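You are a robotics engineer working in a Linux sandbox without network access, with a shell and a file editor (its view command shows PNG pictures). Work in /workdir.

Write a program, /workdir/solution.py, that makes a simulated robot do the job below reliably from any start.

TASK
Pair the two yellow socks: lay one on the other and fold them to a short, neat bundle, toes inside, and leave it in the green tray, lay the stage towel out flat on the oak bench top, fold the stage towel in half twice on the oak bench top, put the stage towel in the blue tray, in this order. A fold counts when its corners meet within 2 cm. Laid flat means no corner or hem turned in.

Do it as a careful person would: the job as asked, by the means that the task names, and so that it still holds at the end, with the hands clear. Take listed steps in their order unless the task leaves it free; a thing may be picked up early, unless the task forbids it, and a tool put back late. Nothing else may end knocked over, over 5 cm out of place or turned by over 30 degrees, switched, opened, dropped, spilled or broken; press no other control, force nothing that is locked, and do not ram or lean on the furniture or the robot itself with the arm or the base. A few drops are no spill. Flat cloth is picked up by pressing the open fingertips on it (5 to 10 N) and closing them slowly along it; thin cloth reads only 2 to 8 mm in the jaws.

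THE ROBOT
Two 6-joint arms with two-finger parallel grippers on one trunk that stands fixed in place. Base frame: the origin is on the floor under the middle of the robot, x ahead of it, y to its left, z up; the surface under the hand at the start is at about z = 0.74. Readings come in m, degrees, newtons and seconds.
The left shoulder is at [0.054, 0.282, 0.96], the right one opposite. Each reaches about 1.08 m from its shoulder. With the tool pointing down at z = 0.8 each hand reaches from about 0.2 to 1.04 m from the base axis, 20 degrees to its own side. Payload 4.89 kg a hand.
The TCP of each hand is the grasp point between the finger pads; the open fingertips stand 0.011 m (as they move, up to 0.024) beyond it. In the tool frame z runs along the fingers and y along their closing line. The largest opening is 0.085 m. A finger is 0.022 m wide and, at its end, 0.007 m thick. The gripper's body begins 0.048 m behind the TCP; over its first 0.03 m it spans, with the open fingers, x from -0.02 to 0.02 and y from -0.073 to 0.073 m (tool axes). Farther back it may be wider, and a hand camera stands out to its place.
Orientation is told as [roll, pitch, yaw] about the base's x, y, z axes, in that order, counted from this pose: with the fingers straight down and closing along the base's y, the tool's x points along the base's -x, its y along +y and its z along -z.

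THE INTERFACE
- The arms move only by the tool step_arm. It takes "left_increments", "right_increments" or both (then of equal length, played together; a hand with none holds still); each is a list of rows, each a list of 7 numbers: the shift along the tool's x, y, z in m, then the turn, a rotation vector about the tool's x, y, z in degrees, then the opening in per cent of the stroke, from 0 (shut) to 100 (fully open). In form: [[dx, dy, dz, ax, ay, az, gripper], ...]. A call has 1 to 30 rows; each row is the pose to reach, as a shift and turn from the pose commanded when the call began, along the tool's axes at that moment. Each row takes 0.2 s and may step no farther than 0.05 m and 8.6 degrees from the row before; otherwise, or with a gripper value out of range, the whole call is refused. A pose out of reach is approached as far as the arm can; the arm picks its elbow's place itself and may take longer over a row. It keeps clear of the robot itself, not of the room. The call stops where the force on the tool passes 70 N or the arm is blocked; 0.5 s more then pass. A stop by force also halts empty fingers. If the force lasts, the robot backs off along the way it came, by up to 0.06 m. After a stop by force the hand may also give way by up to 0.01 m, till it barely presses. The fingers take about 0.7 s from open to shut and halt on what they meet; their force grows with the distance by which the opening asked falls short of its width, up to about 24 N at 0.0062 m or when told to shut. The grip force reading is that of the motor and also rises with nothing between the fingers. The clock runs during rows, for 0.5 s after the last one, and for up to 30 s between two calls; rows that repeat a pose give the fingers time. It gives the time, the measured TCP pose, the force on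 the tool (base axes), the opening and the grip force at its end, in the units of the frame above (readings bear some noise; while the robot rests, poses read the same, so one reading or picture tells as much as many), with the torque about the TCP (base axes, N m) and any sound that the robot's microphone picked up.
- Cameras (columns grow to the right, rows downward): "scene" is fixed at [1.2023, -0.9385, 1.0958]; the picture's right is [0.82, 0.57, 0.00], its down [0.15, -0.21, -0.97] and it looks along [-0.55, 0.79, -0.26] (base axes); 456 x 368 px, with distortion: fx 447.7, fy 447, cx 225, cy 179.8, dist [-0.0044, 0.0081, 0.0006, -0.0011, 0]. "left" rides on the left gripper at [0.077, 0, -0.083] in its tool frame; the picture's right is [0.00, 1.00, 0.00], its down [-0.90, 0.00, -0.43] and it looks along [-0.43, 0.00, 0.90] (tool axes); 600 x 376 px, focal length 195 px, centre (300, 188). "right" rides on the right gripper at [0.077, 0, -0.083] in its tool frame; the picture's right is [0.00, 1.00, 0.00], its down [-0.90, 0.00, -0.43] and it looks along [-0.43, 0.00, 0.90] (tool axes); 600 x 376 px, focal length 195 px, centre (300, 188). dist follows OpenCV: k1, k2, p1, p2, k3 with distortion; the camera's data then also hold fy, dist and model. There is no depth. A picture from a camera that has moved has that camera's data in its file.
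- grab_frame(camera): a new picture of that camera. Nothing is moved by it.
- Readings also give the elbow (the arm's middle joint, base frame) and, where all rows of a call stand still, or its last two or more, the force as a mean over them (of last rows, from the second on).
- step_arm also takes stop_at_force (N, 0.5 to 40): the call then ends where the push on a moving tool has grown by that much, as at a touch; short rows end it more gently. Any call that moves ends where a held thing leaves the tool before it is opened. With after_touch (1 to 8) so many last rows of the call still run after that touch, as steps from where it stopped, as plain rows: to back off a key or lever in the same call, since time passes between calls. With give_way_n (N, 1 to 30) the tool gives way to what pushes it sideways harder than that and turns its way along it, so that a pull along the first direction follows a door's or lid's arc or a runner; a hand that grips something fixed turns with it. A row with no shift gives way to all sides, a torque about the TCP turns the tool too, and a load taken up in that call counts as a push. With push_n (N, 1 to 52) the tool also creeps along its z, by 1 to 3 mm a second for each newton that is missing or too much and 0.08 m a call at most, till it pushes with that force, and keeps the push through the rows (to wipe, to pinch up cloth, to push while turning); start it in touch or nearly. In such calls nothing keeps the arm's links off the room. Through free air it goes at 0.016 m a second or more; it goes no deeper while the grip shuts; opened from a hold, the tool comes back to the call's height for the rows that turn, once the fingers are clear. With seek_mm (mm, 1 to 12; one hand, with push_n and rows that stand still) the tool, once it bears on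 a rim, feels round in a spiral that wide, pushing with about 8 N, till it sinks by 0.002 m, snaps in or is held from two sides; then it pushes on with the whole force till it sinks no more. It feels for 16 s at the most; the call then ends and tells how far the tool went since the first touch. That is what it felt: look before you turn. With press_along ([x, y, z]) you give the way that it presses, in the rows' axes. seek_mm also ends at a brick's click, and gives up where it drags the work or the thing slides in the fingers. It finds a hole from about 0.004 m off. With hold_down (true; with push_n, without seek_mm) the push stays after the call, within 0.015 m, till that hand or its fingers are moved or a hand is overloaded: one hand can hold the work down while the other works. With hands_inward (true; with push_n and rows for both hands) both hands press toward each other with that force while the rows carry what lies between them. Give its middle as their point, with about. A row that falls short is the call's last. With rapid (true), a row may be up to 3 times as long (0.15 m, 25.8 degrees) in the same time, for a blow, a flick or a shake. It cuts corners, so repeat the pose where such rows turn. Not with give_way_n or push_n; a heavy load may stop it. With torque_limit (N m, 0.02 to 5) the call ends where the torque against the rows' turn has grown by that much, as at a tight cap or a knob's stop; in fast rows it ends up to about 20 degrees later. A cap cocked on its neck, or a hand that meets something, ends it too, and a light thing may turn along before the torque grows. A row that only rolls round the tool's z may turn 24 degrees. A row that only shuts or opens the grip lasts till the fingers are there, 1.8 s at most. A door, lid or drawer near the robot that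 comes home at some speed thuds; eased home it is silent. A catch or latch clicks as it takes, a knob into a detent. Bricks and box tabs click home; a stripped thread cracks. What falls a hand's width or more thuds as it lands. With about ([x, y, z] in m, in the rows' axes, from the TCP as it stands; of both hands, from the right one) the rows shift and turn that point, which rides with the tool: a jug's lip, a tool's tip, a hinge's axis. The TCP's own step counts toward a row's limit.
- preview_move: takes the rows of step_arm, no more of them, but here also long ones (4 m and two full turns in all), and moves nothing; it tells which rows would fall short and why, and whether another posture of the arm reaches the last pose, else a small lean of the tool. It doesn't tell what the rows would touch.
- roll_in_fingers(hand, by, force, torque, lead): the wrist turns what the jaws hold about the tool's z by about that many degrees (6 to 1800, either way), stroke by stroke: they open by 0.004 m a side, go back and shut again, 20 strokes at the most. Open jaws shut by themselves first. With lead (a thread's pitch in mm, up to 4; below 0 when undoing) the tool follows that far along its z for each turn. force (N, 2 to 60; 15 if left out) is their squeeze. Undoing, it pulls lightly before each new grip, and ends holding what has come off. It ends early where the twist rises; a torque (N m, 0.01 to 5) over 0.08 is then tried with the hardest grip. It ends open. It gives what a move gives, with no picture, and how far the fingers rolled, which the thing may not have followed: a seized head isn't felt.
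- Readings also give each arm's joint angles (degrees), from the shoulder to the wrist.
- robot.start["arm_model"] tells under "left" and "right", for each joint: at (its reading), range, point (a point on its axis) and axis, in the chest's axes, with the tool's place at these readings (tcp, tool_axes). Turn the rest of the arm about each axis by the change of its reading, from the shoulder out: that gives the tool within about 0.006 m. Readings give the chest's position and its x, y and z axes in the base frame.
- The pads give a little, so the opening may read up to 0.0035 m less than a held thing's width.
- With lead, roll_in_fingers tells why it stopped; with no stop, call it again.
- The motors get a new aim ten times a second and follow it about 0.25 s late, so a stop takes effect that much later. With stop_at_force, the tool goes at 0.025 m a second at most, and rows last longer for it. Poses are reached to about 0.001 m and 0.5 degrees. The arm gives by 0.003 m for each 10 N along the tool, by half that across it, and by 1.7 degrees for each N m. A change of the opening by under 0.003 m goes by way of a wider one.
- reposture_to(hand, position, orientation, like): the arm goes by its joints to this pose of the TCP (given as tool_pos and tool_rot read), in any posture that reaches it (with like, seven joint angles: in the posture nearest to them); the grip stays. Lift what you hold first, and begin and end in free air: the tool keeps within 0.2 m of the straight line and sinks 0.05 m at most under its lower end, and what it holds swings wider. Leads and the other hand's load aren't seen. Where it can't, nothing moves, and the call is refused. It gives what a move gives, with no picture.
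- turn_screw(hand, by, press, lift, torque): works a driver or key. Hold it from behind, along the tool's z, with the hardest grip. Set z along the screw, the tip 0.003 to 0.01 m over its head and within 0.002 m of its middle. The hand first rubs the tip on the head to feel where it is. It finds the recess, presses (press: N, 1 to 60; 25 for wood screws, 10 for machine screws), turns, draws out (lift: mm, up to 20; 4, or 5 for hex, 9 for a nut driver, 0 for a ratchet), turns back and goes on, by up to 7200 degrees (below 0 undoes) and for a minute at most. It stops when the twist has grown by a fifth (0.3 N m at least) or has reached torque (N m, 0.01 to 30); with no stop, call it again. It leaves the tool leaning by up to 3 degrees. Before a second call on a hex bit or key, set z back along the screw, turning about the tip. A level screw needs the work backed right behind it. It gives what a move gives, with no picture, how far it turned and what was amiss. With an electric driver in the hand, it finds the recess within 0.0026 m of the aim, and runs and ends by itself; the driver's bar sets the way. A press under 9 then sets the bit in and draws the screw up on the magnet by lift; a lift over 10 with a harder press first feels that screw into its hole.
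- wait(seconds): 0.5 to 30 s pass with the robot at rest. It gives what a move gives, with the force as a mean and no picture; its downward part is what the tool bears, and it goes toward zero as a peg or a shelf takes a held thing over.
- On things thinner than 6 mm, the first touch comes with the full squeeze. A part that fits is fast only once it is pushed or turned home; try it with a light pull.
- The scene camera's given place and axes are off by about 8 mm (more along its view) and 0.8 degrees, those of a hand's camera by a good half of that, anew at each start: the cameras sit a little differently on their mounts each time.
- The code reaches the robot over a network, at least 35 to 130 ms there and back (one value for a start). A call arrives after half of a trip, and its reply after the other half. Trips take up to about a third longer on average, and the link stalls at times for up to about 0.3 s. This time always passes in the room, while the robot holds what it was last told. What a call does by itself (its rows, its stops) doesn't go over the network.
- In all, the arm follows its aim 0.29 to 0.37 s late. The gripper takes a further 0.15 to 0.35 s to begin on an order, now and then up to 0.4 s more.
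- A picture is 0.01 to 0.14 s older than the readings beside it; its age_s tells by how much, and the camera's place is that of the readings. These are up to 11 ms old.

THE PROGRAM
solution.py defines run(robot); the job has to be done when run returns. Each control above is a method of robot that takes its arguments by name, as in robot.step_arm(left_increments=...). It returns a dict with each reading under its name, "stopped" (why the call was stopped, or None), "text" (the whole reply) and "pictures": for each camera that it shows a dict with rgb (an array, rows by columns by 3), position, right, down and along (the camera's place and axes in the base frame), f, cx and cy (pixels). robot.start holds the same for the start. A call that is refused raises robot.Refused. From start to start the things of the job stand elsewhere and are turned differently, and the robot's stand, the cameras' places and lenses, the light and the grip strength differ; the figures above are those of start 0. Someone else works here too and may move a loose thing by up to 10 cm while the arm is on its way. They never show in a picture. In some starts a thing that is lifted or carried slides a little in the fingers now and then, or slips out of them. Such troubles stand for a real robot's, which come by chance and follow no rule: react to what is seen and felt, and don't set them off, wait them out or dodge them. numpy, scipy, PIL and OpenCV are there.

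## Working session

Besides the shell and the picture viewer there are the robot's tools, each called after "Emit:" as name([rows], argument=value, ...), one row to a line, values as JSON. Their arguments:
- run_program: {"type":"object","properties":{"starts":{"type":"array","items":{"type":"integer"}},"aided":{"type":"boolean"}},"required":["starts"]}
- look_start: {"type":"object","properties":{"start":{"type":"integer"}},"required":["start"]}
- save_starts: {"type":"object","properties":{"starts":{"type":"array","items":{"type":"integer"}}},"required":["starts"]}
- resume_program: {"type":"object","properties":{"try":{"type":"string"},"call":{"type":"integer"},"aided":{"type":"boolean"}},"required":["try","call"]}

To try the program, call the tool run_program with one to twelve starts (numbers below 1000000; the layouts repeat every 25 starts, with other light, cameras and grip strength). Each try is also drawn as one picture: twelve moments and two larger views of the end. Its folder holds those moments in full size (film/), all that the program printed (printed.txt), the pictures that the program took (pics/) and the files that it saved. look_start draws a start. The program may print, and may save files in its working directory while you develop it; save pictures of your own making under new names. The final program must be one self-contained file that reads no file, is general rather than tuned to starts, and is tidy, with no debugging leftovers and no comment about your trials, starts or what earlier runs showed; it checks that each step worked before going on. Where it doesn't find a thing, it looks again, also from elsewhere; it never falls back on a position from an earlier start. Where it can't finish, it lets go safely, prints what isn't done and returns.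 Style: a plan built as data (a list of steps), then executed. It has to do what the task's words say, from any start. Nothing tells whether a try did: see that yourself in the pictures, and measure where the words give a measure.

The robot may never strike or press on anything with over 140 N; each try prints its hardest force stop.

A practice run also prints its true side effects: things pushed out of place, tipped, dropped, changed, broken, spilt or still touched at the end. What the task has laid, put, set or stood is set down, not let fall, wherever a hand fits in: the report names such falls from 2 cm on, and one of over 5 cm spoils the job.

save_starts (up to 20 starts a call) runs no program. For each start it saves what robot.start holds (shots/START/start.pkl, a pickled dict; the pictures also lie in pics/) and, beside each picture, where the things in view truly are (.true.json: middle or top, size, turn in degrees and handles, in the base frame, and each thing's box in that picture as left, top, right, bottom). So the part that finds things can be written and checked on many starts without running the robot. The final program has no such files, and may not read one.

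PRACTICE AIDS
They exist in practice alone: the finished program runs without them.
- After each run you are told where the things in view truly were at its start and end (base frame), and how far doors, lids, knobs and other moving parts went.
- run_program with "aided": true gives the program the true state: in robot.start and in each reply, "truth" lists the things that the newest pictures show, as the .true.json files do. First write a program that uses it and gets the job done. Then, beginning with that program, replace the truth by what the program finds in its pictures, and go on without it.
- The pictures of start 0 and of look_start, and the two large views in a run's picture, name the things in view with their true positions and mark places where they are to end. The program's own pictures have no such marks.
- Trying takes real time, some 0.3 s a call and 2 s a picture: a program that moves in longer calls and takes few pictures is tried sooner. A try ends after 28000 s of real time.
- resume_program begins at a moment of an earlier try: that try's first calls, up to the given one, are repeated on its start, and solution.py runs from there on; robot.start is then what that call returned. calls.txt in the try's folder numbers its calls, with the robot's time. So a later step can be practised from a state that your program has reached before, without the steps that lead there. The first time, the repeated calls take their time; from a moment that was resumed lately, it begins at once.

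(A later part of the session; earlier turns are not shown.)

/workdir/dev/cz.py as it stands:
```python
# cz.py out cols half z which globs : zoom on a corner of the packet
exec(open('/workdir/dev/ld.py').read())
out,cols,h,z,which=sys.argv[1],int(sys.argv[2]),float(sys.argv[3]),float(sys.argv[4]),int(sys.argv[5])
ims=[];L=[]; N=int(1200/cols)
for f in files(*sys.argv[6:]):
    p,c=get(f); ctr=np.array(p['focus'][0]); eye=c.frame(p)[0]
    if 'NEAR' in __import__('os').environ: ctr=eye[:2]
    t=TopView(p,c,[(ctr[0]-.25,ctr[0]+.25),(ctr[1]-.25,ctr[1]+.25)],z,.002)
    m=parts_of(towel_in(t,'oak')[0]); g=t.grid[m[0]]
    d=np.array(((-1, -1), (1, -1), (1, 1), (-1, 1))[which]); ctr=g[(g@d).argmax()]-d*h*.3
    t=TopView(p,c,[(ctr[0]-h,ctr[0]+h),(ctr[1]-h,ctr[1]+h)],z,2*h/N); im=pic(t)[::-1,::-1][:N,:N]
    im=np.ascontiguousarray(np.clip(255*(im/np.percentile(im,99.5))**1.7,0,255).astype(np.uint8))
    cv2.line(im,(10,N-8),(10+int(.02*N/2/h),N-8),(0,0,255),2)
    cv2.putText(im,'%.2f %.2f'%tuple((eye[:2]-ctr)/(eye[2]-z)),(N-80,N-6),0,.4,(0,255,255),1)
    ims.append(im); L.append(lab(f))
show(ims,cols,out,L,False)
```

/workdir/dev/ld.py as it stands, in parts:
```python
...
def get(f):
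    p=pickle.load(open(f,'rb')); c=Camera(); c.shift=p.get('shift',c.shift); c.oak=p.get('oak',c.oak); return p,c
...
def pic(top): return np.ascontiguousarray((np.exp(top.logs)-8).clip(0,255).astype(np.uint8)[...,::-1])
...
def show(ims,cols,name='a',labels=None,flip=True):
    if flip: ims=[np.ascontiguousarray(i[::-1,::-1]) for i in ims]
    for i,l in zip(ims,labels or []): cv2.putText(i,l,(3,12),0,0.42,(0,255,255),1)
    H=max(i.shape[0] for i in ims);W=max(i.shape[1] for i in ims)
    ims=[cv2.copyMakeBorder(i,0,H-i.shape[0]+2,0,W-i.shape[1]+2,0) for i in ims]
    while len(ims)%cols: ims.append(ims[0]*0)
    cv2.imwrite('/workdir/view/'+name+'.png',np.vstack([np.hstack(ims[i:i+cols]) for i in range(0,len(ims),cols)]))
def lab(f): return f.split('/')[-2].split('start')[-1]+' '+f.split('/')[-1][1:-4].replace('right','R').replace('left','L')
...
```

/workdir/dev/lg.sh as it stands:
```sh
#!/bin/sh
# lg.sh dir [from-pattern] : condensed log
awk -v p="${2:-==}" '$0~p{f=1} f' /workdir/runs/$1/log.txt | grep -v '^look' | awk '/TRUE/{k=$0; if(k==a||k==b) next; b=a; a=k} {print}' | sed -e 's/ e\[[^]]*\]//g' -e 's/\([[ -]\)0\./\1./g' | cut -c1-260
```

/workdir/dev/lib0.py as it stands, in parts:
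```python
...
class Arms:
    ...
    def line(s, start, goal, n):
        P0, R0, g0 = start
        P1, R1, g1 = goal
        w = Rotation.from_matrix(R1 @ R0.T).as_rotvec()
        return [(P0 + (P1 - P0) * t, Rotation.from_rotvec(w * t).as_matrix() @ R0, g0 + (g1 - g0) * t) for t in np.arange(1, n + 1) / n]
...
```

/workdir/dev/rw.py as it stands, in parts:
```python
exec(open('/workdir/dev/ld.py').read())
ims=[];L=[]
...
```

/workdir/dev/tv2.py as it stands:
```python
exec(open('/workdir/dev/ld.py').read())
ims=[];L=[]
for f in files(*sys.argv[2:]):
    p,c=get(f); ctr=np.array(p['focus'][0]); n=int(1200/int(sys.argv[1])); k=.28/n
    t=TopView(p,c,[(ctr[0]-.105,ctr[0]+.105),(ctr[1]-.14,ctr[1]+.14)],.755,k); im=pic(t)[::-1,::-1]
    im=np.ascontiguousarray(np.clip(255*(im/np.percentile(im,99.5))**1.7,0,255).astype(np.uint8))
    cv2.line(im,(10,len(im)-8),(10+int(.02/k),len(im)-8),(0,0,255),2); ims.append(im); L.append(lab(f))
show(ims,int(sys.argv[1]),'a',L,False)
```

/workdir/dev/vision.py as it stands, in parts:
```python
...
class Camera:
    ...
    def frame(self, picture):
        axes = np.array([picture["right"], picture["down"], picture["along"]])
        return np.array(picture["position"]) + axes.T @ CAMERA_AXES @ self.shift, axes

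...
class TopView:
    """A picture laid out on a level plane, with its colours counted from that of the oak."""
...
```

```bash
cd /workdir/dev; for s in 182 183; do ./lg.sh 046_start$s '==' | grep -E "^\{'|front"; ./lg.sh 046_start$s '== halve' | head -70; done
```

```text
front .553
{'basket': [[.821, .221], [.462, .336], .0], 'blue': [[.695, -.548], [.226, .283], 4.764], 'green': [[.93, -.517], [.159, .192], .0]} [[.002, -.003, -.001], [.004, .005, .002]]
== halve_towel
sheet [[.584, -.33], [1.018, -.336], [1.019, -.042], [.584, -.034]] sides [.434, .295, .436, .296] size [.445, .297] blunt .013 area .129
[166.1 +6] n16   l: [.586, -.056, .85] s89 l[6.0, -.0] F[.4, .3, -.6] gap 32.9 r: [.586, -.308, .85] s269 l[6.0, -.0] F[.2, -.6, -.4] gap 32.8
   TRUE  [.797, -.183, .743] [[.583, -.327, .743], [1.012, -.336, .753], [1.019, -.043, .745], [.584, -.032, .743]] top .753 sides [.429, .293, .435, .295]
corner left [.583, -.03] off [-.0, .004]
corner right [.584, -.329] off [.0, .001]
[167.8 +6] n4   l: [.586, -.052, .745] s89 l[6.0, -.0] F[.2, -.2, .2] gap 32.9 r: [.587, -.307, .745] s269 l[6.0, -.0] F[.0, .0, -.1] gap 33.2
[170.7 +14] n11 {'push_n': 7.0}  l: [.597, -.053, .745] s89 l[6.0, -.0] F[-.3, -1.8, 7.7] gap 4.9 r: [.598, -.308, .745] s269 l[6.0, -.0] F[-1.7, -.1, 8.1] gap 3.5
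[172.3 +8] n2   l: [.597, -.053, .757] s89 l[6.0, -.0] F[.5, -.8, .2] gap 2.6 r: [.598, -.308, .757] s269 l[6.0, -.0] F[-.3, .3, .4] gap 3.5
[176.7 +36] n18   l: [.529, -.052, .875] s89 l[.0, .0] F[-.4, -1.8, -.5] gap 2.6 r: [.524, -.306, .875] s269 l[.0, .0] F[.4, .2, .5] gap 3.5
   TRUE  [.627, -.191, .771] [[.526, -.323, .876], [.802, -.355, .753], [.83, -.06, .744], [.53, -.032, .882]] top .888 sides [.278, .296, .301, .291]
corner left [.826, -.059] off [.004, -.024]
   TRUE  [.627, -.191, .771] [[.526, -.323, .876], [.802, -.355, .753], [.83, -.06, .744], [.531, -.031, .883]] top .888 sides [.278, .296, .3, .292]
corner right [.808, -.353] off [-.008, -.02]
tabs {'left': .019, 'right': .032}
[179.9 +42] n12   l: [.718, -.063, .872] s87 l[.0, .0] F[.2, -.6, -.3] gap 2.6 r: [.695, -.315, .864] s267 l[.0, .0] F[-.1, .7, -.5] gap 3.5
   TRUE  [.694, -.195, .769] [[.589, -.338, .744], [.802, -.355, .753], [.83, -.06, .745], [.612, -.042, .743]] top .88 sides [.214, .296, .219, .297]
corner left [.828, -.062] off [.002, -.002]
corner right [.805, -.354] off [-.003, -.001]
tabs {'left': .017, 'right': .035}
[182.2 +21] n7   l: [.81, -.068, .76] s86 l[.0, .0] F[-.7, -1.5, .5] gap 2.6 r: [.773, -.32, .76] s266 l[.0, .0] F[.0, .7, 2.2] gap 3.5
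   TRUE held [.712, -.196, .747] [[.601, -.339, .759], [.802, -.355, .753], [.832, -.062, .743], [.613, -.041, .743]] top .771 sides [.202, .295, .22, .298]
[183.9 +9] n3   l: [.81, -.068, .76] s86 l[.0, .0] F[.1, -.1, .1] gap 9.6 r: [.773, -.32, .76] s266 l[.0, .0] F[-.0, -.1, .6] gap 10.9
[186.6 +9] n10   l: [.837, -.07, .83] s86 l[2.0, -2.0] F[.7, .2, .2] gap 65.2 r: [.8, -.322, .83] s266 l[.0, .0] F[.7, -.3, -.4] gap 65.2
   TRUE released [.714, -.197, .746] [[.6, -.339, .759], [.802, -.355, .752], [.826, -.053, .751], [.613, -.041, .743]] top .762 sides [.203, .303, .213, .298]
   TRUE  [.714, -.197, .746] [[.6, -.339, .759], [.802, -.355, .752], [.826, -.053, .751], [.613, -.041, .743]] top .762 sides [.203, .303, .213, .298]
corner left [.826, -.054] off [-.002, .008]
corner right [.801, -.356] off [-.004, -.002]
RESULT 1 {'left': [.017, -.002, .008], 'right': [.035, -.004, -.002]}
[188.2 +7] n4   l: [.837, .05, .9] s86 l[2.0, -2.0] F[.7, .5, -.6] gap 65.2 r: [.8, -.442, .9] s266 l[.0, .0] F[.0, .3, -.3] gap 65.2
[191.5 +5] n13   l: [.55, .247, 1.05] s180 l[.0, .0] F[.2, -.5, -.4] gap .3 r: [.733, -.194, .97] s180 l[.0, .0] F[-.3, .6, .3] gap .1
find towel [.708, -.194] .33 area .066 cut .0
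sheet [[.595, -.35], [.81, -.357], [.826, -.054], [.609, -.041]] sides [.215, .303, .218, .31] size [.225, .308] blunt .013 area .066
VERDICT fold the towel in half good
== press_first_fold
sheet [[.595, -.35], [.81, -.357], [.826, -.054], [.609, -.041]] sides [.215, .303, .218, .31] size [.225, .308] blunt .013 area .066
[198.4 +26] n30   l: [.55, .247, 1.05] s180 l[.0, .0] F[.2, .5, -.5] gap .3 r: [.613, -.111, .771] s267 l[.0, .0] F[.2, -.1, -.1] gap .1
[205.1 +34] n30   l: [.55, .247, 1.05] s180 l[.0, .0] F[.3, .0, -.2] gap .3 r: [.609, -.196, .785] s267 l[.0, .0] F[-.3, .0, .5] gap .1
[211.8 +27] n30   l: [.55, .247, 1.05] s180 l[.0, .0] F[.2, -.1, -.2] gap .3 r: [.604, -.308, .744] s267 l[.0, .0] F[.7, -.3, 2.4] gap .1
[214.5 +15] n10   l: [.55, .247, 1.05] s180 l[.0, .0] F[.0, 1.2, -.6] gap .3 r: [.602, -.336, .785] s267 l[.0, .0] F[1.2, .5, .2] gap .1
[218.0 +7] n14   l: [.55, .247, 1.05] s180 l[.0, .0] F[.3, .0, -.5] gap .3 r: [.733, -.199, .97] s180 l[.0, .0] F[.2, -.9, .6] gap .1
   TRUE  [.713, -.197, .746] [[.596, -.338, .751], [.802, -.355, .752], [.825, -.052, .751], [.613, -.042, .743]] top .758 sides [.207, .304, .212, .296]
find towel [.709, -.199] .33 area .067 cut .0
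sheet [[.591, -.344], [.806, -.358], [.827, -.053], [.609, -.04]] sides [.216, .306, .219, .305] size [.226, .308] blunt .014 area .067
VERDICT press the first fold good
== quarter_towel
sheet [[.591, -.344], [.806, -.358], [.827, -.053], [.609, -.04]] sides [.216, .306, .219, .305] size [.226, .308] blunt .014 area .067
TROUBLE fold the towel in half again no room to take the towel's edge
VERDICT fold the towel in half again None
[221.0 +6] n5   l: [.55, .247, 1.05] s180 l[.0, .0] F[.0, .1, -.7] gap 29.9 r: [.733, -.199, .97] s180 l[.0, .0] F[-.5, .0, -.7] gap 29.7
== quarter_towel
[222.6 +3] n2   l: [.55, .247, 1.05] s180 l[.0, .0] F[.4, .4, -.9] gap .0 r: [.733, -.199, .97] s180 l[.0, .0] F[-.9, .0, .4] gap .0
find towel [.709, -.199] .33 area .067 cut .0
sheet [[.592, -.343], [.809, -.358], [.827, -.052], [.609, -.039]] sides [.218, .307, .219, .304] size [.224, .309] blunt .012 area .067
TROUBLE fold the towel in half again no room to take the towel's edge
VERDICT fold the towel in half again None
[225.7 +6] n5   l: [.55, .247, 1.05] s180 l[.0, .0] F[-.5, .6, -.4] gap 30.2 r: [.733, -.199, .97] s180 l[.0, .0] F[-.2, -.3, -.1] gap 30.0
== quarter_towel
[227.3 +3] n2   l: [.55, .247, 1.05] s180 l[.0, .0] F[-.2, -.4, .1] gap .2 r: [.733, -.199, .97] s180 l[.0, .0] F[.1, -.8, -.6] gap .0
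find towel [.709, -.199] .33 area .067 cut .0
sheet [[.591, -.342], [.807, -.357], [.826, -.053], [.609, -.039]] sides [.217, .305, .218, .303] size [.226, .308] blunt .014 area .067
TROUBLE fold the towel in half again no room to take the towel's edge
VERDICT fold the towel in half again None
[230.5 +6] n5   l: [.55, .247, 1.05] s180 l[.0, .0] F[.6, .1, -.1] gap 30.0 r: [.733, -.199, .97] s180 l[.0, .0] F[-.3, .2, .2] gap 30.1
== quarter_towel
[232.2 +4] n2   l: [.55, .247, 1.05] s180 l[.0, .0] F[.3, .4, -.4] gap .0 r: [.733, -.199, .97] s180 l[.0, .0] F[-.6, .5, .2] gap .0
find towel [.709, -.199] .33 area .067 cut .0
sheet [[.591, -.344], [.806, -.358], [.827, -.053], [.609, -.04]] sides [.216, .306, .218, .305] size [.226, .308] blunt .014 area .067
TROUBLE fold the towel in half again no room to take the towel's edge
VERDICT fold the towel in half again None
front .554
{'basket': [[.81, .455], [.468, .339], 3.289], 'blue': [[.692, -.327], [.222, .279], .0], 'green': [[.933, -.301], [.165, .196], -3.576]} [[.002, .001, -.003], [.005, -.002, -.004]]
== halve_towel
sheet [[.594, -.147], [1.034, -.103], [1.002, .193], [.57, .154]] sides [.443, .297, .433, .302] size [.445, .303] blunt .011 area .131
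[178.2 +6] n17   l: [.576, .133, .85] s95 l[6.0, 1.0] F[-.6, 1.3, -.1] gap 29.9 r: [.595, -.125, .85] s275 l[6.0, 1.0] F[.2, -.5, -.7] gap 32.7
   TRUE  [.801, .017, .743] [[.597, -.149, .743], [1.032, -.107, .748], [1.002, .187, .749], [.575, .148, .743]] top .751 sides [.437, .296, .429, .298]
corner left [.574, .152] off [.004, -.002]
corner right [.599, -.151] off [.005, -.004]
[180.0 +7] n4   l: [.58, .131, .745] s95 l[6.0, 1.0] F[.3, -.4, -.3] gap 29.9 r: [.6, -.128, .745] s275 l[6.0, 1.0] F[.6, -.1, .7] gap 32.7
[183.0 +15] n11 {'push_n': 7.0}  l: [.591, .132, .745] s95 l[6.0, 1.0] F[-3.0, -.5, 8.9] gap 6.7 r: [.611, -.127, .745] s275 l[6.0, 1.0] F[-2.7, -.5, 7.5] gap 5.3
[184.7 +9] n2   l: [.591, .132, .757] s95 l[6.0, 1.0] F[.0, .8, .0] gap 3.0 r: [.611, -.127, .757] s275 l[6.0, 1.0] F[-.2, 1.1, -.1] gap 2.8
[189.1 +29] n18   l: [.516, .125, .875] s95 l[.0, .0] F[.4, .5, -.2] gap 3.0 r: [.539, -.133, .875] s275 l[.0, .0] F[.5, .8, .0] gap 2.8
   TRUE  [.634, .006, .765] [[.536, -.153, .771], [.841, -.121, .748], [.816, .173, .748], [.511, .144, .769]] top .879 sides [.307, .295, .306, .298]
corner left [.817, .175] off [.011, .002]
   TRUE  [.634, .006, .765] [[.537, -.153, .753], [.841, -.121, .748], [.816, .173, .748], [.511, .144, .769]] top .879 sides [.306, .295, .306, .298]
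corner right [.846, -.119] off [.013, .009]
tabs {'left': .014, 'right': .014}
[192.6 +30] n13   l: [.713, .155, .876] s96 l[.0, .0] F[.2, -.4, -.6] gap 3.0 r: [.738, -.102, .876] s276 l[.0, .0] F[.5, .2, -.4] gap 2.8
   TRUE  [.707, .017, .767] [[.627, -.145, .749], [.841, -.121, .748], [.816, .173, .748], [.596, .151, .76]] top .88 sides [.215, .295, .221, .298]
corner left [.815, .175] off [-.002, -.0]
corner right [.844, -.119] off [-.002, .0]
tabs {'left': .014, 'right': .014}
[195.2 +23] n8   l: [.802, .167, .76] s96 l[.0, .0] F[-1.0, .8, .1] gap 3.0 r: [.827, -.09, .76] s276 l[.0, .0] F[-.9, .7, 1.5] gap 2.8
   TRUE held [.725, .02, .746] [[.632, -.142, .755], [.838, -.123, .745], [.819, .173, .746], [.603, .155, .743]] top .764 sides [.207, .297, .217, .298]
[196.7 +8] n3   l: [.802, .167, .76] s96 l[.0, .0] F[.2, .2, .1] gap 10.8 r: [.827, -.09, .76] s276 l[.0, .0] F[-.3, -.1, .2] gap 9.6
[199.4 +8] n10   l: [.819, .169, .83] s96 l[.0, .0] F[.7, .1, -.1] gap 44.2 r: [.844, -.088, .83] s276 l[.0, .0] F[-1.1, .0, -.5] gap 44.3
   TRUE released [.725, .02, .746] [[.631, -.142, .754], [.841, -.122, .747], [.811, .184, .753], [.603, .155, .743]] top .756 sides [.211, .307, .21, .298]
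   TRUE  [.725, .02, .746] [[.631, -.142, .754], [.841, -.122, .747], [.811, .184, .753], [.603, .155, .743]] top .756 sides [.211, .307, .21, .298]
corner left [.811, .183] off [-.004, .008]
corner right [.844, -.119] off [.0, -.0]
RESULT 1 {'left': [.014, -.003, .008], 'right': [.014, .0, -.0]}
[201.3 +12] n4   l: [.819, .289, .9] s96 l[.0, .0] F[.3, .7, -.2] gap 44.2 r: [.844, -.208, .9] s276 l[.0, .0] F[-.3, .7, -.3] gap 44.3
[204.6 +6] n13   l: [.744, .03, .97] s180 l[.0, .0] F[.7, -.9, .1] gap .0 r: [.55, -.378, 1.05] s180 l[.0, .0] F[.6, -.6, -.2] gap .0
find towel [.72, .03] .33 area .066 cut .0
sheet [[.625, -.15], [.844, -.12], [.813, .184], [.599, .159]] sides [.221, .305, .216, .309] size [.223, .309] blunt .012 area .066
VERDICT fold the towel in half good
== press_first_fold
sheet [[.625, -.15], [.844, -.12], [.813, .184], [.599, .159]] sides [.221, .305, .216, .309] size [.223, .309] blunt .012 area .066
VERDICT press the first fold good
== quarter_towel
sheet [[.625, -.15], [.844, -.12], [.813, .184], [.599, .159]] sides [.221, .305, .216, .309] size [.223, .309] blunt .012 area .066
TROUBLE fold the towel in half again no room to take the towel's edge
VERDICT fold the towel in half again None
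[207.9 +7] n5   l: [.744, .03, .97] s180 l[.0, .0] F[-.3, .8, .6] gap 30.0 r: [.55, -.378, 1.05] s180 l[.0, .0] F[-.5, -.1, .3] gap 30.1
== quarter_towel
[209.6 +3] n2   l: [.743, .017, .97] s180 l[.0, .0] F[.1, .1, .2] gap .0 r: [.55, -.378, 1.05] s180 l[.0, .0] F[-.1, .3, .8] gap .1
find towel [.719, .017] .33 area .066 cut .0
sheet [[.625, -.15], [.843, -.121], [.813, .184], [.599, .158]] sides [.22, .307, .215, .309] size [.224, .31] blunt .012 area .066
TROUBLE fold the towel in half again no room to take the towel's edge
VERDICT fold the towel in half again None
[212.9 +8] n5   l: [.743, .017, .97] s180 l[.0, .0] F[-.1, .0, .9] gap 30.0 r: [.55, -.378, 1.05] s180 l[.0, .0] F[.4, .5, .1] gap 29.9
== quarter_towel
[214.4 +3] n2   l: [.743, .017, .97] s180 l[.0, .0] F[-.6, -.8, -.1] gap .0 r: [.55, -.378, 1.05] s180 l[.0, .0] F[.0, -.1, .0] gap .2
find towel [.719, .017] .33 area .067 cut .0
sheet [[.625, -.15], [.843, -.121], [.813, .184], [.599, .157]] sides [.22, .306, .215, .309] size [.225, .31] blunt .014 area .067
TROUBLE fold the towel in half again no room to take the towel's edge
VERDICT fold the towel in half again None
[217.5 +5] n5   l: [.743, .017, .97] s180 l[.0, .0] F[-.7, .0, -.9] gap 29.8 r: [.55, -.378, 1.05] s180 l[.0, .0] F[-.7, .3, .0] gap 29.8
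== quarter_towel
[219.2 +3] n2   l: [.743, .017, .97] s180 l[.0, .0] F[-.4, 1.4, .0] gap .0 r: [.55, -.378, 1.05] s180 l[.0, .0] F[-.6, -.5, .0] gap .1
find towel [.719, .017] .33 area .067 cut .0
sheet [[.625, -.149], [.844, -.121], [.813, .185], [.598, .159]] sides [.221, .307, .216, .31] size [.226, .309] blunt .014 area .067
TROUBLE fold the towel in half again no room to take the towel's edge
VERDICT fold the towel in half again None
[222.2 +6] n5   l: [.743, .017, .97] s180 l[.0, .0] F[.0, .2, -.1] gap 29.7 r: [.55, -.378, 1.05] s180 l[.0, .0] F[.6, -.2, -.8] gap 30.3
[225.8 +5] n11   l: [.55, .462, 1.05] s180 l[.0, .0] F[.6, .7, .5] gap .0 r: [.55, -.378, 1.05] s180 l[.0, .0] F[.5, .1, -1.2] gap .2
```

```bash
cd /workdir/dev; python3 tv2.py 4 '046_start*/v*_cya*'; cat socksee.py; cat ld.py
```

```text
# ---------------------------------------------------------------- socks

class Sock:
    """A sock lying flat. Its own axes start mid-cuff and run down the leg and toward the hollow side."""

    SHAPE = np.array([[0, -41], [190, -43], [220, -31], [245, -6], [337, 124], [336, 166], [315, 182], [262, 169],
                      [192, 66], [170, 52], [140, 44], [0, 41]]) / 1000

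    def __init__(self, origin, turn, mirror):
        self.origin, self.turn, self.mirror = np.array(origin, float), turn, mirror
        self.axes = np.array([way(turn), way(turn + 90 * mirror)])
        self.misfit = 0.0

    def point(self, own):
        return self.origin + np.asarray(own) @ self.axes

    def way(self, own_heading):
        return way(own_heading) @ self.axes

    def outline(self):
        return self.point(self.SHAPE)

    def reversed(self):
        """The same bend with cuff and toe exchanged."""
        return Sock(self.point((0.32, 0.176)), heading(self.way(235)), -self.mirror)


def signed_distance(top, mask):
    inside, outside = (cv2.distanceTransform(m.astype(np.uint8), cv2.DIST_L2, 5) for m in (mask, ~mask))
    return (outside - inside + np.where(mask, 0.5, -0.5)) * top.cell


def settle_sock(top, distance, sock):
    """Shifts and turns a sock's outline until it lies on the edge of the yellow."""
    shape = np.vstack([Sock.SHAPE, Sock.SHAPE[:1]])
    rim = np.concatenate([np.linspace(a, b, int(dist(a, b) / 0.005), endpoint=False) for a, b in zip(shape, shape[1:])])

    def misses(p):
        points = Sock(p[:2], p[2] * 300, sock.mirror).point(rim)
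        return top.at(distance, points) * (top.at(top.seen, points) > 0.99)

    fit = least_squares(misses, [*sock.origin, sock.turn / 300], loss="cauchy", f_scale=0.003, diff_step=1e-4)
    best = Sock(fit.x[:2], fit.x[2] * 300, sock.mirror)
    best.misfit = float(np.minimum(np.abs(fit.fun), 0.008).mean())
    return best


def find_socks(top, count, mirror=None):
    """The flat socks that fit the yellow best; mirror is the way they bend, if that is known."""
    mask = top.coloured("sock")
    distance = signed_distance(top, mask)
    evidence, step, socks = np.where(top.seen, mask * 2.0 - 1, 0).astype(np.float32), 3, []
    size = int(0.23 / (top.cell * step))
    for _ in range(count):
        small = cv2.blur(evidence, (step, step))[::step, ::step]
        best = (0.0, None)
        for bend, turn in product((1, -1), range(0, 360, 5)):
            middle = Sock((0, 0), turn, bend).point((0.175, 0.06))
            corners = Sock(-middle, turn, bend).outline()[:, ::-1] / (top.cell * step) + size
            stencil = cv2.fillPoly(np.zeros((2 * size + 1,) * 2, np.float32), [np.int32(corners * 16)], 1.0, shift=4)
            score = cv2.filter2D(small, -1, stencil / stencil.sum(), borderType=cv2.BORDER_CONSTANT)
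            if score.max() > best[0]:
                spot = top.origin + np.array(np.unravel_index(score.argmax(), score.shape)) * top.cell * step
                best = (score.max(), Sock(spot - middle, turn, bend))
        if best[0] < 0.55:
            break
        sock = min((settle_sock(top, distance, s) for s in (best[1], best[1].reversed()) if mirror in (None, s.mirror)),
                   key=lambda s: s.misfit)
        evidence[top.filled(sock.outline())] = -0.3
        socks.append(sock)
    return socks
import pickle,glob,sys
def log(*a): pass
exec(''.join(open('/workdir/dev/'+f).read() for f in ['head.py','motion.py','vision.py','socksee.py','towelsee.py','prim.py','job.py']))
def get(f):
    p=pickle.load(open(f,'rb')); c=Camera(); c.shift=p.get('shift',c.shift); c.oak=p.get('oak',c.oak); return p,c
def files(*g): return [f for a in g for f in sorted(glob.glob('/workdir/runs/'+a))]
def pic(top): return np.ascontiguousarray((np.exp(top.logs)-8).clip(0,255).astype(np.uint8)[...,::-1])
def gray(v,lo,hi): return cv2.cvtColor((np.clip((v-lo)/(hi-lo),0,1)*255).astype(np.uint8),cv2.COLOR_GRAY2BGR)
def px(top,P): return np.round((np.asarray(P)-top.origin)[...,::-1]/top.cell).astype(np.int32)
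def show(ims,cols,name='a',labels=None,flip=True):
    if flip: ims=[np.ascontiguousarray(i[::-1,::-1]) for i in ims]
    for i,l in zip(ims,labels or []): cv2.putText(i,l,(3,12),0,0.42,(0,255,255),1)
    H=max(i.shape[0] for i in ims);W=max(i.shape[1] for i in ims)
    ims=[cv2.copyMakeBorder(i,0,H-i.shape[0]+2,0,W-i.shape[1]+2,0) for i in ims]
    while len(ims)%cols: ims.append(ims[0]*0)
    cv2.imwrite('/workdir/view/'+name+'.png',np.vstack([np.hstack(ims[i:i+cols]) for i in range(0,len(ims),cols)]))
def lab(f): return f.split('/')[-2].split('start')[-1]+' '+f.split('/')[-1][1:-4].replace('right','R').replace('left','L')
_files=files
def files(*g):
    out=[]
    for a in g:
        if ':' in a:
            d,tags=a.split(':')
            for r in sorted(glob.glob('/workdir/runs/'+d)):
                for t in tags.split(','):
                    k=-1
                    if '@' in t: t,k=t.split('@'); k=int(k)
                    out+=sorted(glob.glob(r+'/v*'+t+'*.pkl'))[k:][:1]
        else: out+=_files(a)
    return out
```

View /workdir/view/a.png

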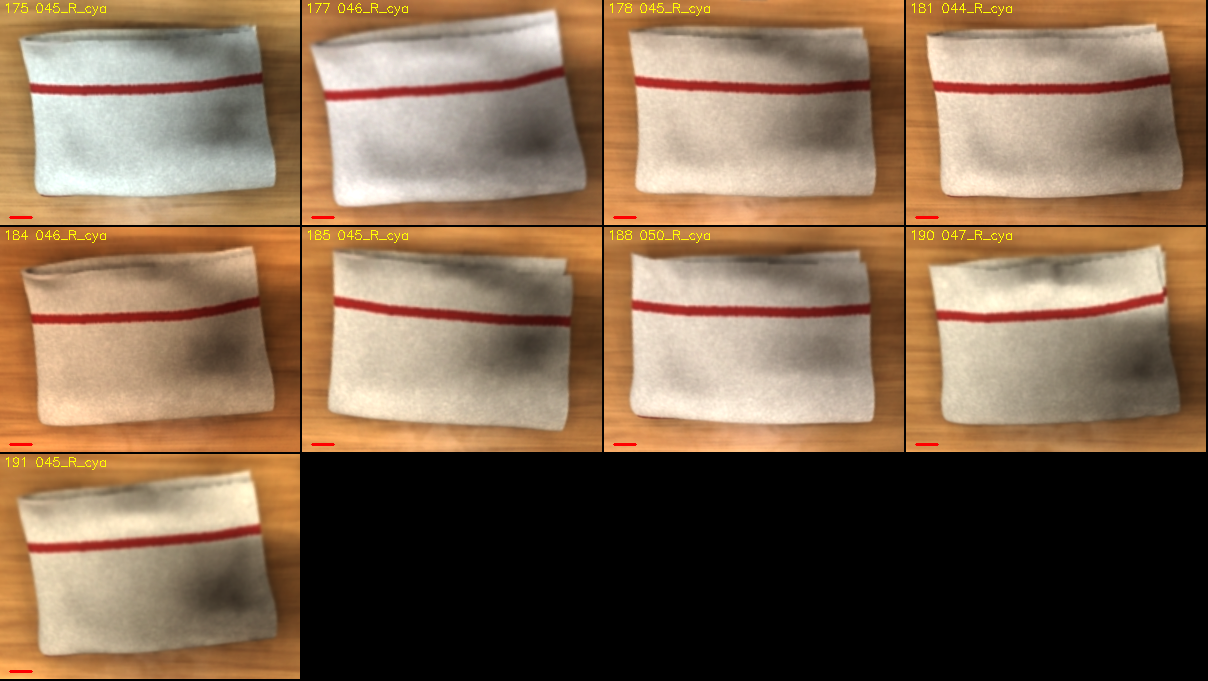

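```bash
cd /workdir/dev; cat rw.py; NEAR=1 python3 - <<'E'
exec(open('/workdir/dev/ld.py').read())
ims=[];L=[]
for d in sorted(glob.glob('/workdir/runs/046_start*')):
    for t in ('cua','cub'):
        for f in glob.glob(d+'/v*_'+t+'.pkl'):
            p,c=get(f); ctr=np.array(p['focus'][0])-(0.006,-0.006); h=.035; N=200; z=.752 if t=='cua' else .756
            tv=TopView(p,c,[(ctr[0]-h,ctr[0]+h),(ctr[1]-h,ctr[1]+h)],z,2*h/N); im=pic(tv)[::-1,::-1][:N,:N]
            im=np.ascontiguousarray(np.clip(255*(im/np.percentile(im,99.5))**1.7,0,255).astype(np.uint8))
            eye=c.frame(p)[0]
            cv2.line(im,(10,N-8),(10+int(.02*N/2/h),N-8),(0,0,255),2)
            cv2.putText(im,'%.2f %.2f'%tuple((eye[:2]-ctr)/(eye[2]-z)),(N-90,N-6),0,.4,(0,255,255),1)
            ims.append(im); L.append(lab(f))
show(ims,6,'b',L,False)
E
```

```text
exec(open('/workdir/dev/ld.py').read())
ims=[];L=[]
for f in files(*sys.argv[1:]):
    p,c=get(f); im=np.ascontiguousarray(p['rgb'][...,::-1]); ims.append(im[:300]); L.append(lab(f))
show(ims,2,'a',L,False)
```

View /workdir/view/b.png

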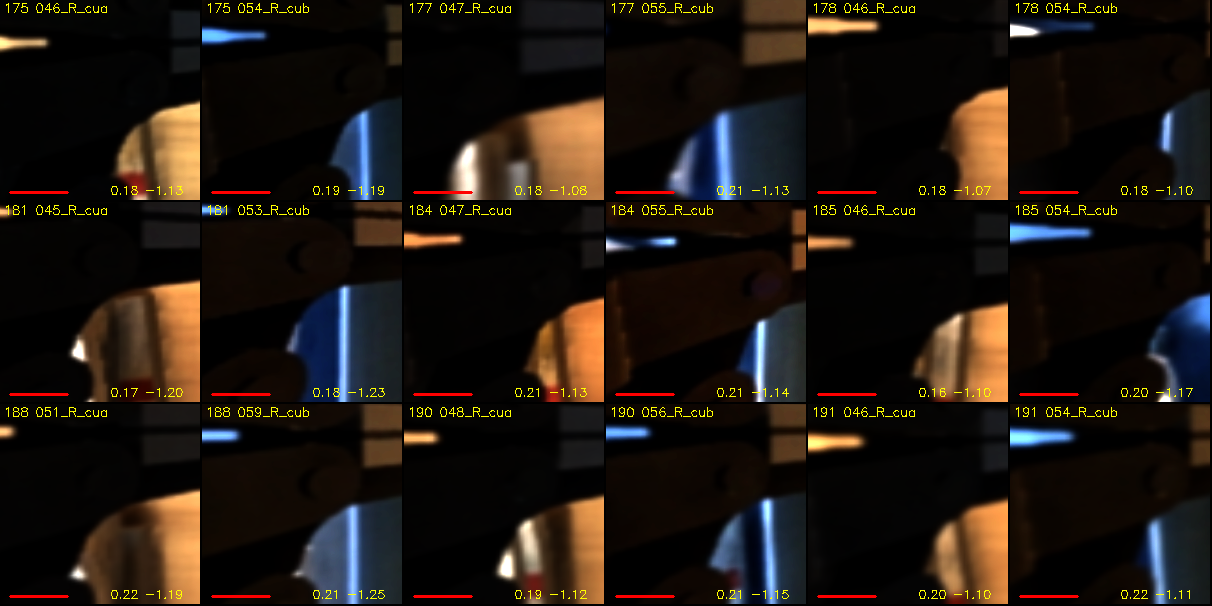

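```bash
cd /workdir/dev; for s in 175 177 178 181 184 185 188 190 191; do echo "--- $s"; ./lg.sh 046_start$s '== quarter' | awk '/== turn/{exit} {print}' | grep -E "^sheet|tabs|RESULT|push_n|TROUBLE" | sed -e 's/size.*//' | cut -c1-200; done; python3 cz.py a 5 .035 .755 2 '046_start*:quarter_towel'
```

```text
--- 175
sheet [[.619, -.177], [.839, -.162], [.822, .142], [.611, .129]] sides [.22, .305, .211, .306] 
[214.3 +24] n11 {'push_n': 7.0}  l: [.65, -.135, .746] s183 l[21.0, 11.0] F[.7, -2.1, 6.7] gap 8.5 r: [.812, -.13, .746] s183 l[-1.0, 12.0] F[-.3, -1.9, 7.2] gap 6.8
tabs {'left': .029, 'right': .027}
tabs {'left': .033, 'right': .027}
RESULT 2 {'left': [.033, -.012, .005], 'right': [.027, -.002, .007]}
sheet [[.609, -.058], [.835, -.057], [.82, .097], [.6, .09]] sides [.226, .154, .22, .148] 
--- 177
sheet [[.607, -.287], [.837, -.284], [.83, .038], [.604, .03]] sides [.23, .322, .227, .317] 
[202.6 +21] n11 {'push_n': 7.0}  l: [.649, -.244, .746] s182 l[22.0, 10.0] F[-.5, -2.7, 7.6] gap 12.8 r: [.809, -.247, .746] s182 l[-.0, 12.0] F[-2.0, 1.0, 6.9] gap 4.8
tabs {'left': .03, 'right': .014}
tabs {'left': .033, 'right': .014}
RESULT 2 {'left': [.033, -.005, .005], 'right': [.014, .01, .012]}
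sheet [[.598, -.161], [.838, -.146], [.808, .021], [.581, -.008]] sides [.24, .17, .228, .153] 
--- 178
sheet [[.619, -.193], [.835, -.172], [.815, .131], [.599, .113]] sides [.217, .303, .217, .307] 
[229.5 +30] n11 {'push_n': 7.0}  l: [.648, -.157, .746] s184 l[21.0, 12.0] F[1.1, -2.1, 8.8] gap 8.6 r: [.81, -.144, .746] s184 l[-1.0, 12.0] F[-1.1, -1.0, 8.4] gap 7.0
tabs {'left': .026, 'right': .017}
tabs {'left': .034, 'right': .02}
RESULT 2 {'left': [.034, -.016, .006], 'right': [.02, .001, .004]}
sheet [[.608, -.071], [.831, -.057], [.812, .1], [.592, .082]] sides [.224, .158, .221, .154] 
--- 181
sheet [[.615, -.251], [.831, -.25], [.828, .06], [.613, .056]] sides [.216, .31, .215, .308] 
[196.6 +21] n11 {'push_n': 7.0}  l: [.646, -.216, .746] s180 l[22.0, 10.0] F[1.7, -1.9, 6.9] gap 9.9 r: [.81, -.218, .746] s180 l[.0, 12.0] F[-.1, -1.9, 6.4] gap 6.3
tabs {'left': .022, 'right': .02}
tabs {'left': .034, 'right': .022}
RESULT 2 {'left': [.034, -.011, .005], 'right': [.022, -.0, .011]}
sheet [[.612, -.122], [.834, -.135], [.832, .025], [.612, .028]] sides [.223, .16, .22, .15] 
--- 184
sheet [[.616, -.268], [.828, -.26], [.82, .047], [.605, .037]] sides [.212, .307, .216, .306] 
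[211.6 +21] n11 {'push_n': 7.0}  l: [.647, -.231, .746] s183 l[21.0, 10.0] F[.9, -3.0, 8.2] gap 13.2 r: [.804, -.23, .746] s183 l[-1.0, 12.0] F[-.6, -2.4, 8.4] gap 7.2
tabs {'left': .023, 'right': .025}
tabs {'left': .033, 'right': .026}
RESULT 2 {'left': [.033, -.02, .005], 'right': [.026, -.003, .009]}
sheet [[.608, -.151], [.829, -.147], [.821, .007], [.6, -.003]] sides [.22, .154, .222, .148] 
--- 185
sheet [[.612, -.23], [.827, -.224], [.825, .079], [.606, .077]] sides [.215, .303, .219, .307] 
[221.5 +30] n11 {'push_n': 7.0}  l: [.639, -.199, .746] s180 l[22.0, 11.0] F[1.4, -2.1, 6.2] gap 11.0 r: [.805, -.196, .746] s180 l[-.0, 12.0] F[-.7, -1.3, 7.2] gap 6.4
tabs {'left': .036, 'right': .014}
tabs {'left': .031, 'right': .016}
RESULT 2 {'left': [.031, -.0, -.001], 'right': [.016, .007, .008]}
sheet [[.602, -.104], [.827, -.102], [.814, .059], [.599, .047]] sides [.226, .161, .216, .151] 
--- 188
sheet [[.614, -.139], [.838, -.14], [.839, .181], [.614, .177]] sides [.224, .321, .225, .316] 
[260.4 +24] n11 {'push_n': 7.0}  l: [.645, -.101, .746] s180 l[22.0, 10.0] F[1.4, -2.6, 7.7] gap 6.3 r: [.809, -.102, .746] s180 l[.0, 12.0] F[.5, .3, 7.9] gap 6.3
tabs {'left': .014, 'right': .014}
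tabs {'left': .027, 'right': .015}
RESULT 2 {'left': [.027, -.015, .005], 'right': [.015, .004, .006]}
sheet [[.607, -.027], [.845, -.041], [.838, .127], [.615, .123]] sides [.239, .168, .224, .15] 
--- 190
sheet [[.602, -.317], [.822, -.331], [.834, -.018], [.62, -.017]] sides [.22, .314, .214, .301] 
TROUBLE fold the towel in half again the towel has been moved
sheet [[.603, -.317], [.822, -.331], [.833, -.018], [.62, -.019]] sides [.22, .314, .213, .298] 
[218.9 +27] n11 {'push_n': 7.0}  l: [.638, -.272, .746] s178 l[22.0, 7.0] F[3.1, -3.2, 7.8] gap 5.9 r: [.801, -.295, .746] s178 l[.0, 12.0] F[-1.1, -1.4, 6.9] gap 6.4
tabs {'left': .033, 'right': .02}
tabs {'left': .033, 'right': .02}
RESULT 2 {'left': [.033, -.003, .004], 'right': [.02, .002, .005]}
sheet [[.597, -.186], [.822, -.196], [.824, -.04], [.601, -.04]] sides [.225, .156, .222, .146] 
--- 191
sheet [[.615, -.296], [.83, -.285], [.816, .026], [.605, .009]] sides [.216, .311, .211, .305] 
[201.7 +34] n11 {'push_n': 7.0}  l: [.649, -.256, .746] s183 l[21.0, 10.0] F[-.8, 1.5, 5.9] gap 13.6 r: [.805, -.256, .746] s183 l[-1.0, 12.0] F[1.0, -2.6, 7.6] gap 7.3
tabs {'left': .026, 'right': .019}
tabs {'left': .033, 'right': .021}
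RESULT 2 {'left': [.033, -.018, .005], 'right': [.021, -.002, .008]}
sheet [[.604, -.169], [.83, -.166], [.814, -.01], [.595, -.018]] sides [.226, .156, .22, .151] 
```

View /workdir/view/a.png

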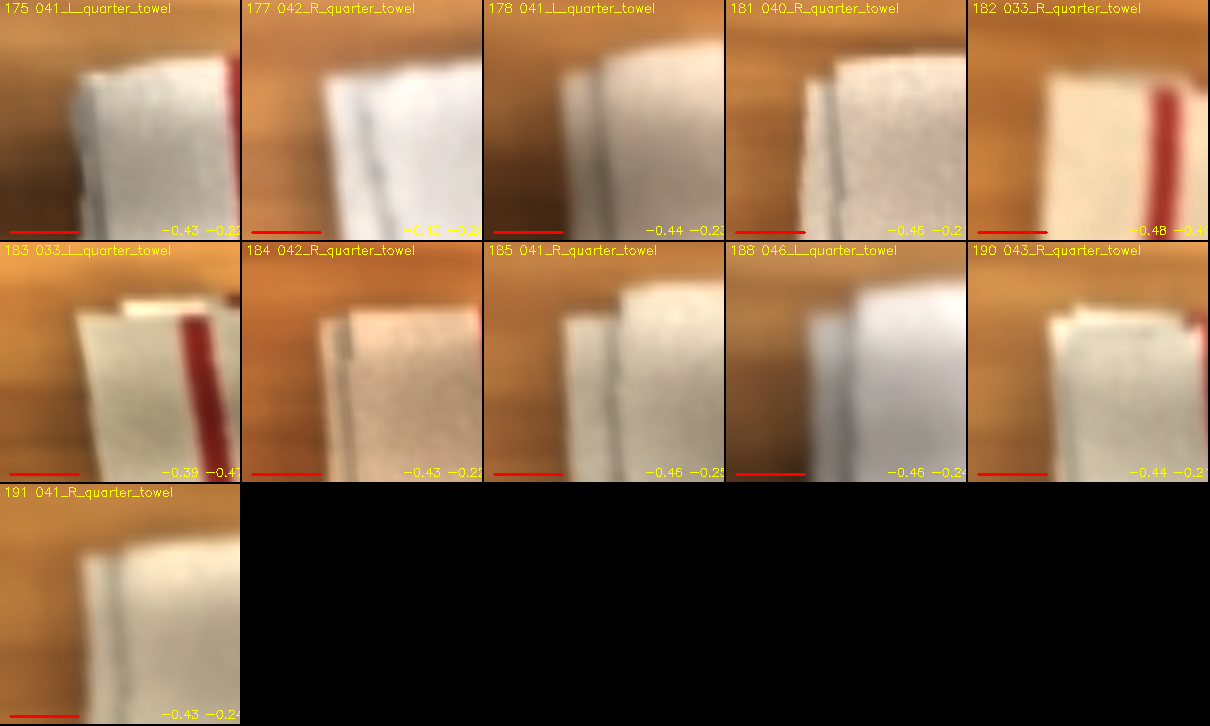

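```bash
cd /workdir/dev; for s in 175 177 178 181 182 183 184 185 188 190 191; do echo "--- $s"; ./lg.sh 046_start$s '== halve' | awk '/== quart/{exit} {print}' | grep -E "^sheet|TRUE released|RESULT|TROUBLE" | sed -e 's/size.*//' -e 's/\[\[.*\]\]//' | head -4| cut -c1-200; done; sed -n 1,100p vision.py
```

```text
--- 175
sheet  sides [.44, .298, .419, .293] 
   TRUE released [.726, -.012, .746]  top .755 sides [.213, .302, .211, .299]
RESULT 1 {'left': [.015, -.004, .008], 'right': [.014, -.0, .003]}
sheet  sides [.22, .305, .211, .306] 
--- 177
sheet  sides [.448, .305, .442, .305] 
   TRUE released [.723, -.123, .746]  top .756 sides [.208, .304, .212, .299]
RESULT 1 {'left': [.015, -.004, .012], 'right': [.014, -.002, -.0]}
sheet  sides [.23, .322, .227, .317] 
--- 178
sheet  sides [.44, .294, .426, .297] 
   TRUE released [.723, -.031, .746]  top .757 sides [.212, .303, .208, .299]
RESULT 1 {'left': [.014, .002, .006], 'right': [.014, -.002, -.0]}
sheet  sides [.216, .301, .217, .304] 
--- 181
sheet  sides [.438, .29, .433, .299] 
   TRUE released [.726, -.094, .746]  top .757 sides [.216, .308, .207, .299]
RESULT 1 {'left': [.014, -.006, .012], 'right': [.014, .002, -.003]}
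sheet  sides [.216, .31, .215, .308] 
--- 182
sheet  sides [.434, .295, .436, .296] 
   TRUE released [.714, -.197, .746]  top .762 sides [.203, .303, .213, .298]
RESULT 1 {'left': [.017, -.002, .008], 'right': [.035, -.004, -.002]}
sheet  sides [.215, .303, .218, .31] 
--- 183
sheet  sides [.443, .297, .433, .302] 
   TRUE released [.725, .02, .746]  top .756 sides [.211, .307, .21, .298]
RESULT 1 {'left': [.014, -.003, .008], 'right': [.014, .0, -.0]}
sheet  sides [.221, .305, .216, .309] 
--- 184
sheet  sides [.436, .291, .43, .297] 
   TRUE released [.724, -.109, .746]  top .757 sides [.207, .306, .213, .298]
RESULT 1 {'left': [.014, -.008, .01], 'right': [.014, -.004, -.002]}
sheet  sides [.211, .307, .215, .307] 
--- 185
sheet  sides [.439, .296, .425, .299] 
   TRUE released [.722, -.076, .746]  top .758 sides [.214, .296, .217, .299]
RESULT 1 {'left': [.017, .002, .004], 'right': [.015, -.002, -.001]}
sheet  sides [.215, .303, .219, .307] 
--- 188
sheet  sides [.454, .302, .445, .306] 
   TRUE released [.73, .023, .746]  top .755 sides [.214, .305, .209, .299]
RESULT 1 {'left': [.014, -.008, .008], 'right': [.014, .003, -.003]}
sheet  sides [.224, .318, .223, .318] 
--- 190
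sheet  sides [.437, .295, .435, .294] 
   TRUE released [.725, -.171, .746]  top .758 sides [.213, .303, .207, .298]
RESULT 1 {'left': [.02, .006, .014], 'right': [.014, .002, -.0]}
sheet  sides [.22, .311, .211, .303] 
--- 191
sheet  sides [.443, .291, .428, .298] 
   TRUE released [.723, -.137, .746]  top .757 sides [.213, .309, .21, .298]
RESULT 1 {'left': [.014, -.008, .012], 'right': [.014, -.006, -.0]}
sheet  sides [.216, .311, .211, .305] 

# ---------------------------------------------------------------- seeing

CAMERA_PLACE = np.array([0.077, 0.0, -0.083])
CAMERA_AXES = np.array([[0, 1, 0], [-0.903, 0, -0.43], [-0.43, 0, 0.903]])
OAK = np.log([208.0, 165.0, 117.0])


def disc(radius):
    return cv2.getStructuringElement(cv2.MORPH_ELLIPSE, (2 * radius + 1, 2 * radius + 1))


def parts_of(mask):
    """The connected parts of a mask, the largest first."""
    count, labels, stats, _ = cv2.connectedComponentsWithStats(mask.astype(np.uint8), connectivity=4)
    return [labels == i + 1 for i in np.argsort(-stats[1:, cv2.CC_STAT_AREA])[:8]]


class Camera:
    """A hand camera, with what has been learnt of its mount and of its colours."""

    def __init__(self):
        self.shift, self.oak = np.zeros(3), OAK

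    def learn_colours(self, picture):
        """Takes the commonest oak-like colour on the bench's plane as the one that all others are told from."""
        for spread in (0.22, 0.12, 0.07):
            top = TopView(picture, self, (BENCH_X, (-1.0, 1.0)), BENCH, 0.008)
            like = top.seen & (np.hypot(top.red, top.yellow) < spread) & (np.abs(top.light) < 0.6)
            if like.sum() > 200:
                self.oak = np.median(top.logs[like], axis=0)

    def learn_mount(self, picture):
        """Finds the camera's offset from where the open fingertips appear; tells whether both were plain to see."""
        def pixels(points, shift=0.0):
            seen = (np.array(points) - CAMERA_PLACE - shift) @ CAMERA_AXES.T
            return np.array([picture["cx"], picture["cy"]]) + picture["f"] * seen[:, :2] / seen[:, 2:]

        bright = picture["rgb"].max(axis=2).astype(np.float32)
        steps = np.arange(-22, 22.1, 0.25)
        shifts = np.stack(np.meshgrid(steps, steps), -1).reshape(-1, 1, 2)
        corners, found = [], []
        for s in (-1, 1):
            pad = [[-0.008, s * 0.0425, 0.011], [0.011, s * 0.0425, 0.011],
                   [0.011, s * 0.0495, 0.011], [0.011, s * 0.0495, -0.004]]
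            line = pixels(pad)
            spots = np.concatenate([np.linspace(a, b, 10)[1:-1] for a, b in zip(line, line[1:])])
            out = np.repeat([-s * left_of(unit(b - a)) for a, b in zip(line, line[1:])], 8, axis=0)
            deep, inside, outside, clear = (
                map_coordinates(bright, (spots + shifts + out * d).transpose(2, 0, 1)[::-1], order=1)
                for d in (-4, -1.5, 1.5, 4))
            score = (np.sqrt(np.clip((outside - inside) / (clear + 10), 0, 1)) - 0.3 * deep / (clear + 10)).mean(axis=1)
            if score.max() < 0.4:
                return False
            corners.append(pad[1])
            found.append(line[1] + shifts[score.argmax(), 0])
        fit = least_squares(lambda shift: (pixels(corners, shift) - found).ravel(), np.zeros(3))
        if np.abs(fit.fun).max() > 1.5 or np.abs(fit.x).max() > 0.016:
            return False
        self.shift = fit.x
        return True

    def frame(self, picture):
        axes = np.array([picture["right"], picture["down"], picture["along"]])
        return np.array(picture["position"]) + axes.T @ CAMERA_AXES @ self.shift, axes

    def project(self, picture, points):
        place, axes = self.frame(picture)
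        seen = (points - place) @ axes.T
        depth = np.maximum(seen[..., 2:], 1e-3)
        return np.array([picture["cx"], picture["cy"]]) + picture["f"] * seen[..., :2] / depth


class TopView:
    """A picture laid out on a level plane, with its colours counted from that of the oak."""

    def __init__(self, picture, camera, window, z, cell=0.002):
        self.origin, self.cell, self.z = np.array([window[0][0], window[1][0]]), cell, z
        self.eye = camera.frame(picture)[0]
        self.grid = np.stack(np.meshgrid(*(np.arange(a, b, cell) for a, b in window), indexing="ij"), -1)
        spots = camera.project(picture, np.dstack([self.grid, np.full(self.grid.shape[:2], z)])).astype(np.float32)
        column, row = spots[..., 0], spots[..., 1]
        height, width = picture["rgb"].shape[:2]
        breadth = np.interp(row, [200, 222, 240, 376], [22, 26, 75, 290]) + 1000 * picture.get("gap", FULL_GAP)
        fingers = (np.abs(column - picture["cx"]) < breadth) & (row > 200)
        self.seen = (column >= 0) & (column <= width - 1) & (row >= 0) & (row <= height - 1) & ~fingers
        smooth = cv2.GaussianBlur(picture["rgb"].astype(np.float32), (0, 0), 0.7)
        self.logs = np.log(cv2.remap(smooth, column, row, cv2.INTER_LINEAR) + 8)
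        r, g, b = np.moveaxis(self.logs - camera.oak, -1, 0)
        self.red, self.yellow, self.light = r - g, g - b, g

    def hide(self, box):
        """Counts a box, and what lies behind it, as unseen."""
        foot = np.array([box.point(a, b, 0.004) for a in (-1, 1) for b in (-1, 1)])
        rim = self.eye[:2] + (foot - self.eye[:2]) * (self.eye[2] - self.z) / max(self.eye[2] - box.top, 0.02)
        self.seen &= ~self.filled(cv2.convexHull(np.vstack([foot, rim]).astype(np.float32))[:, 0])

    def tidy(self, mask, close=0.003, clear=0.003):
        mask = cv2.morphologyEx((mask & self.seen).astype(np.uint8), cv2.MORPH_CLOSE, disc(round(close / self.cell)))
        return cv2.morphologyEx(mask, cv2.MORPH_OPEN, disc(round(clear / self.cell))) > 0
```

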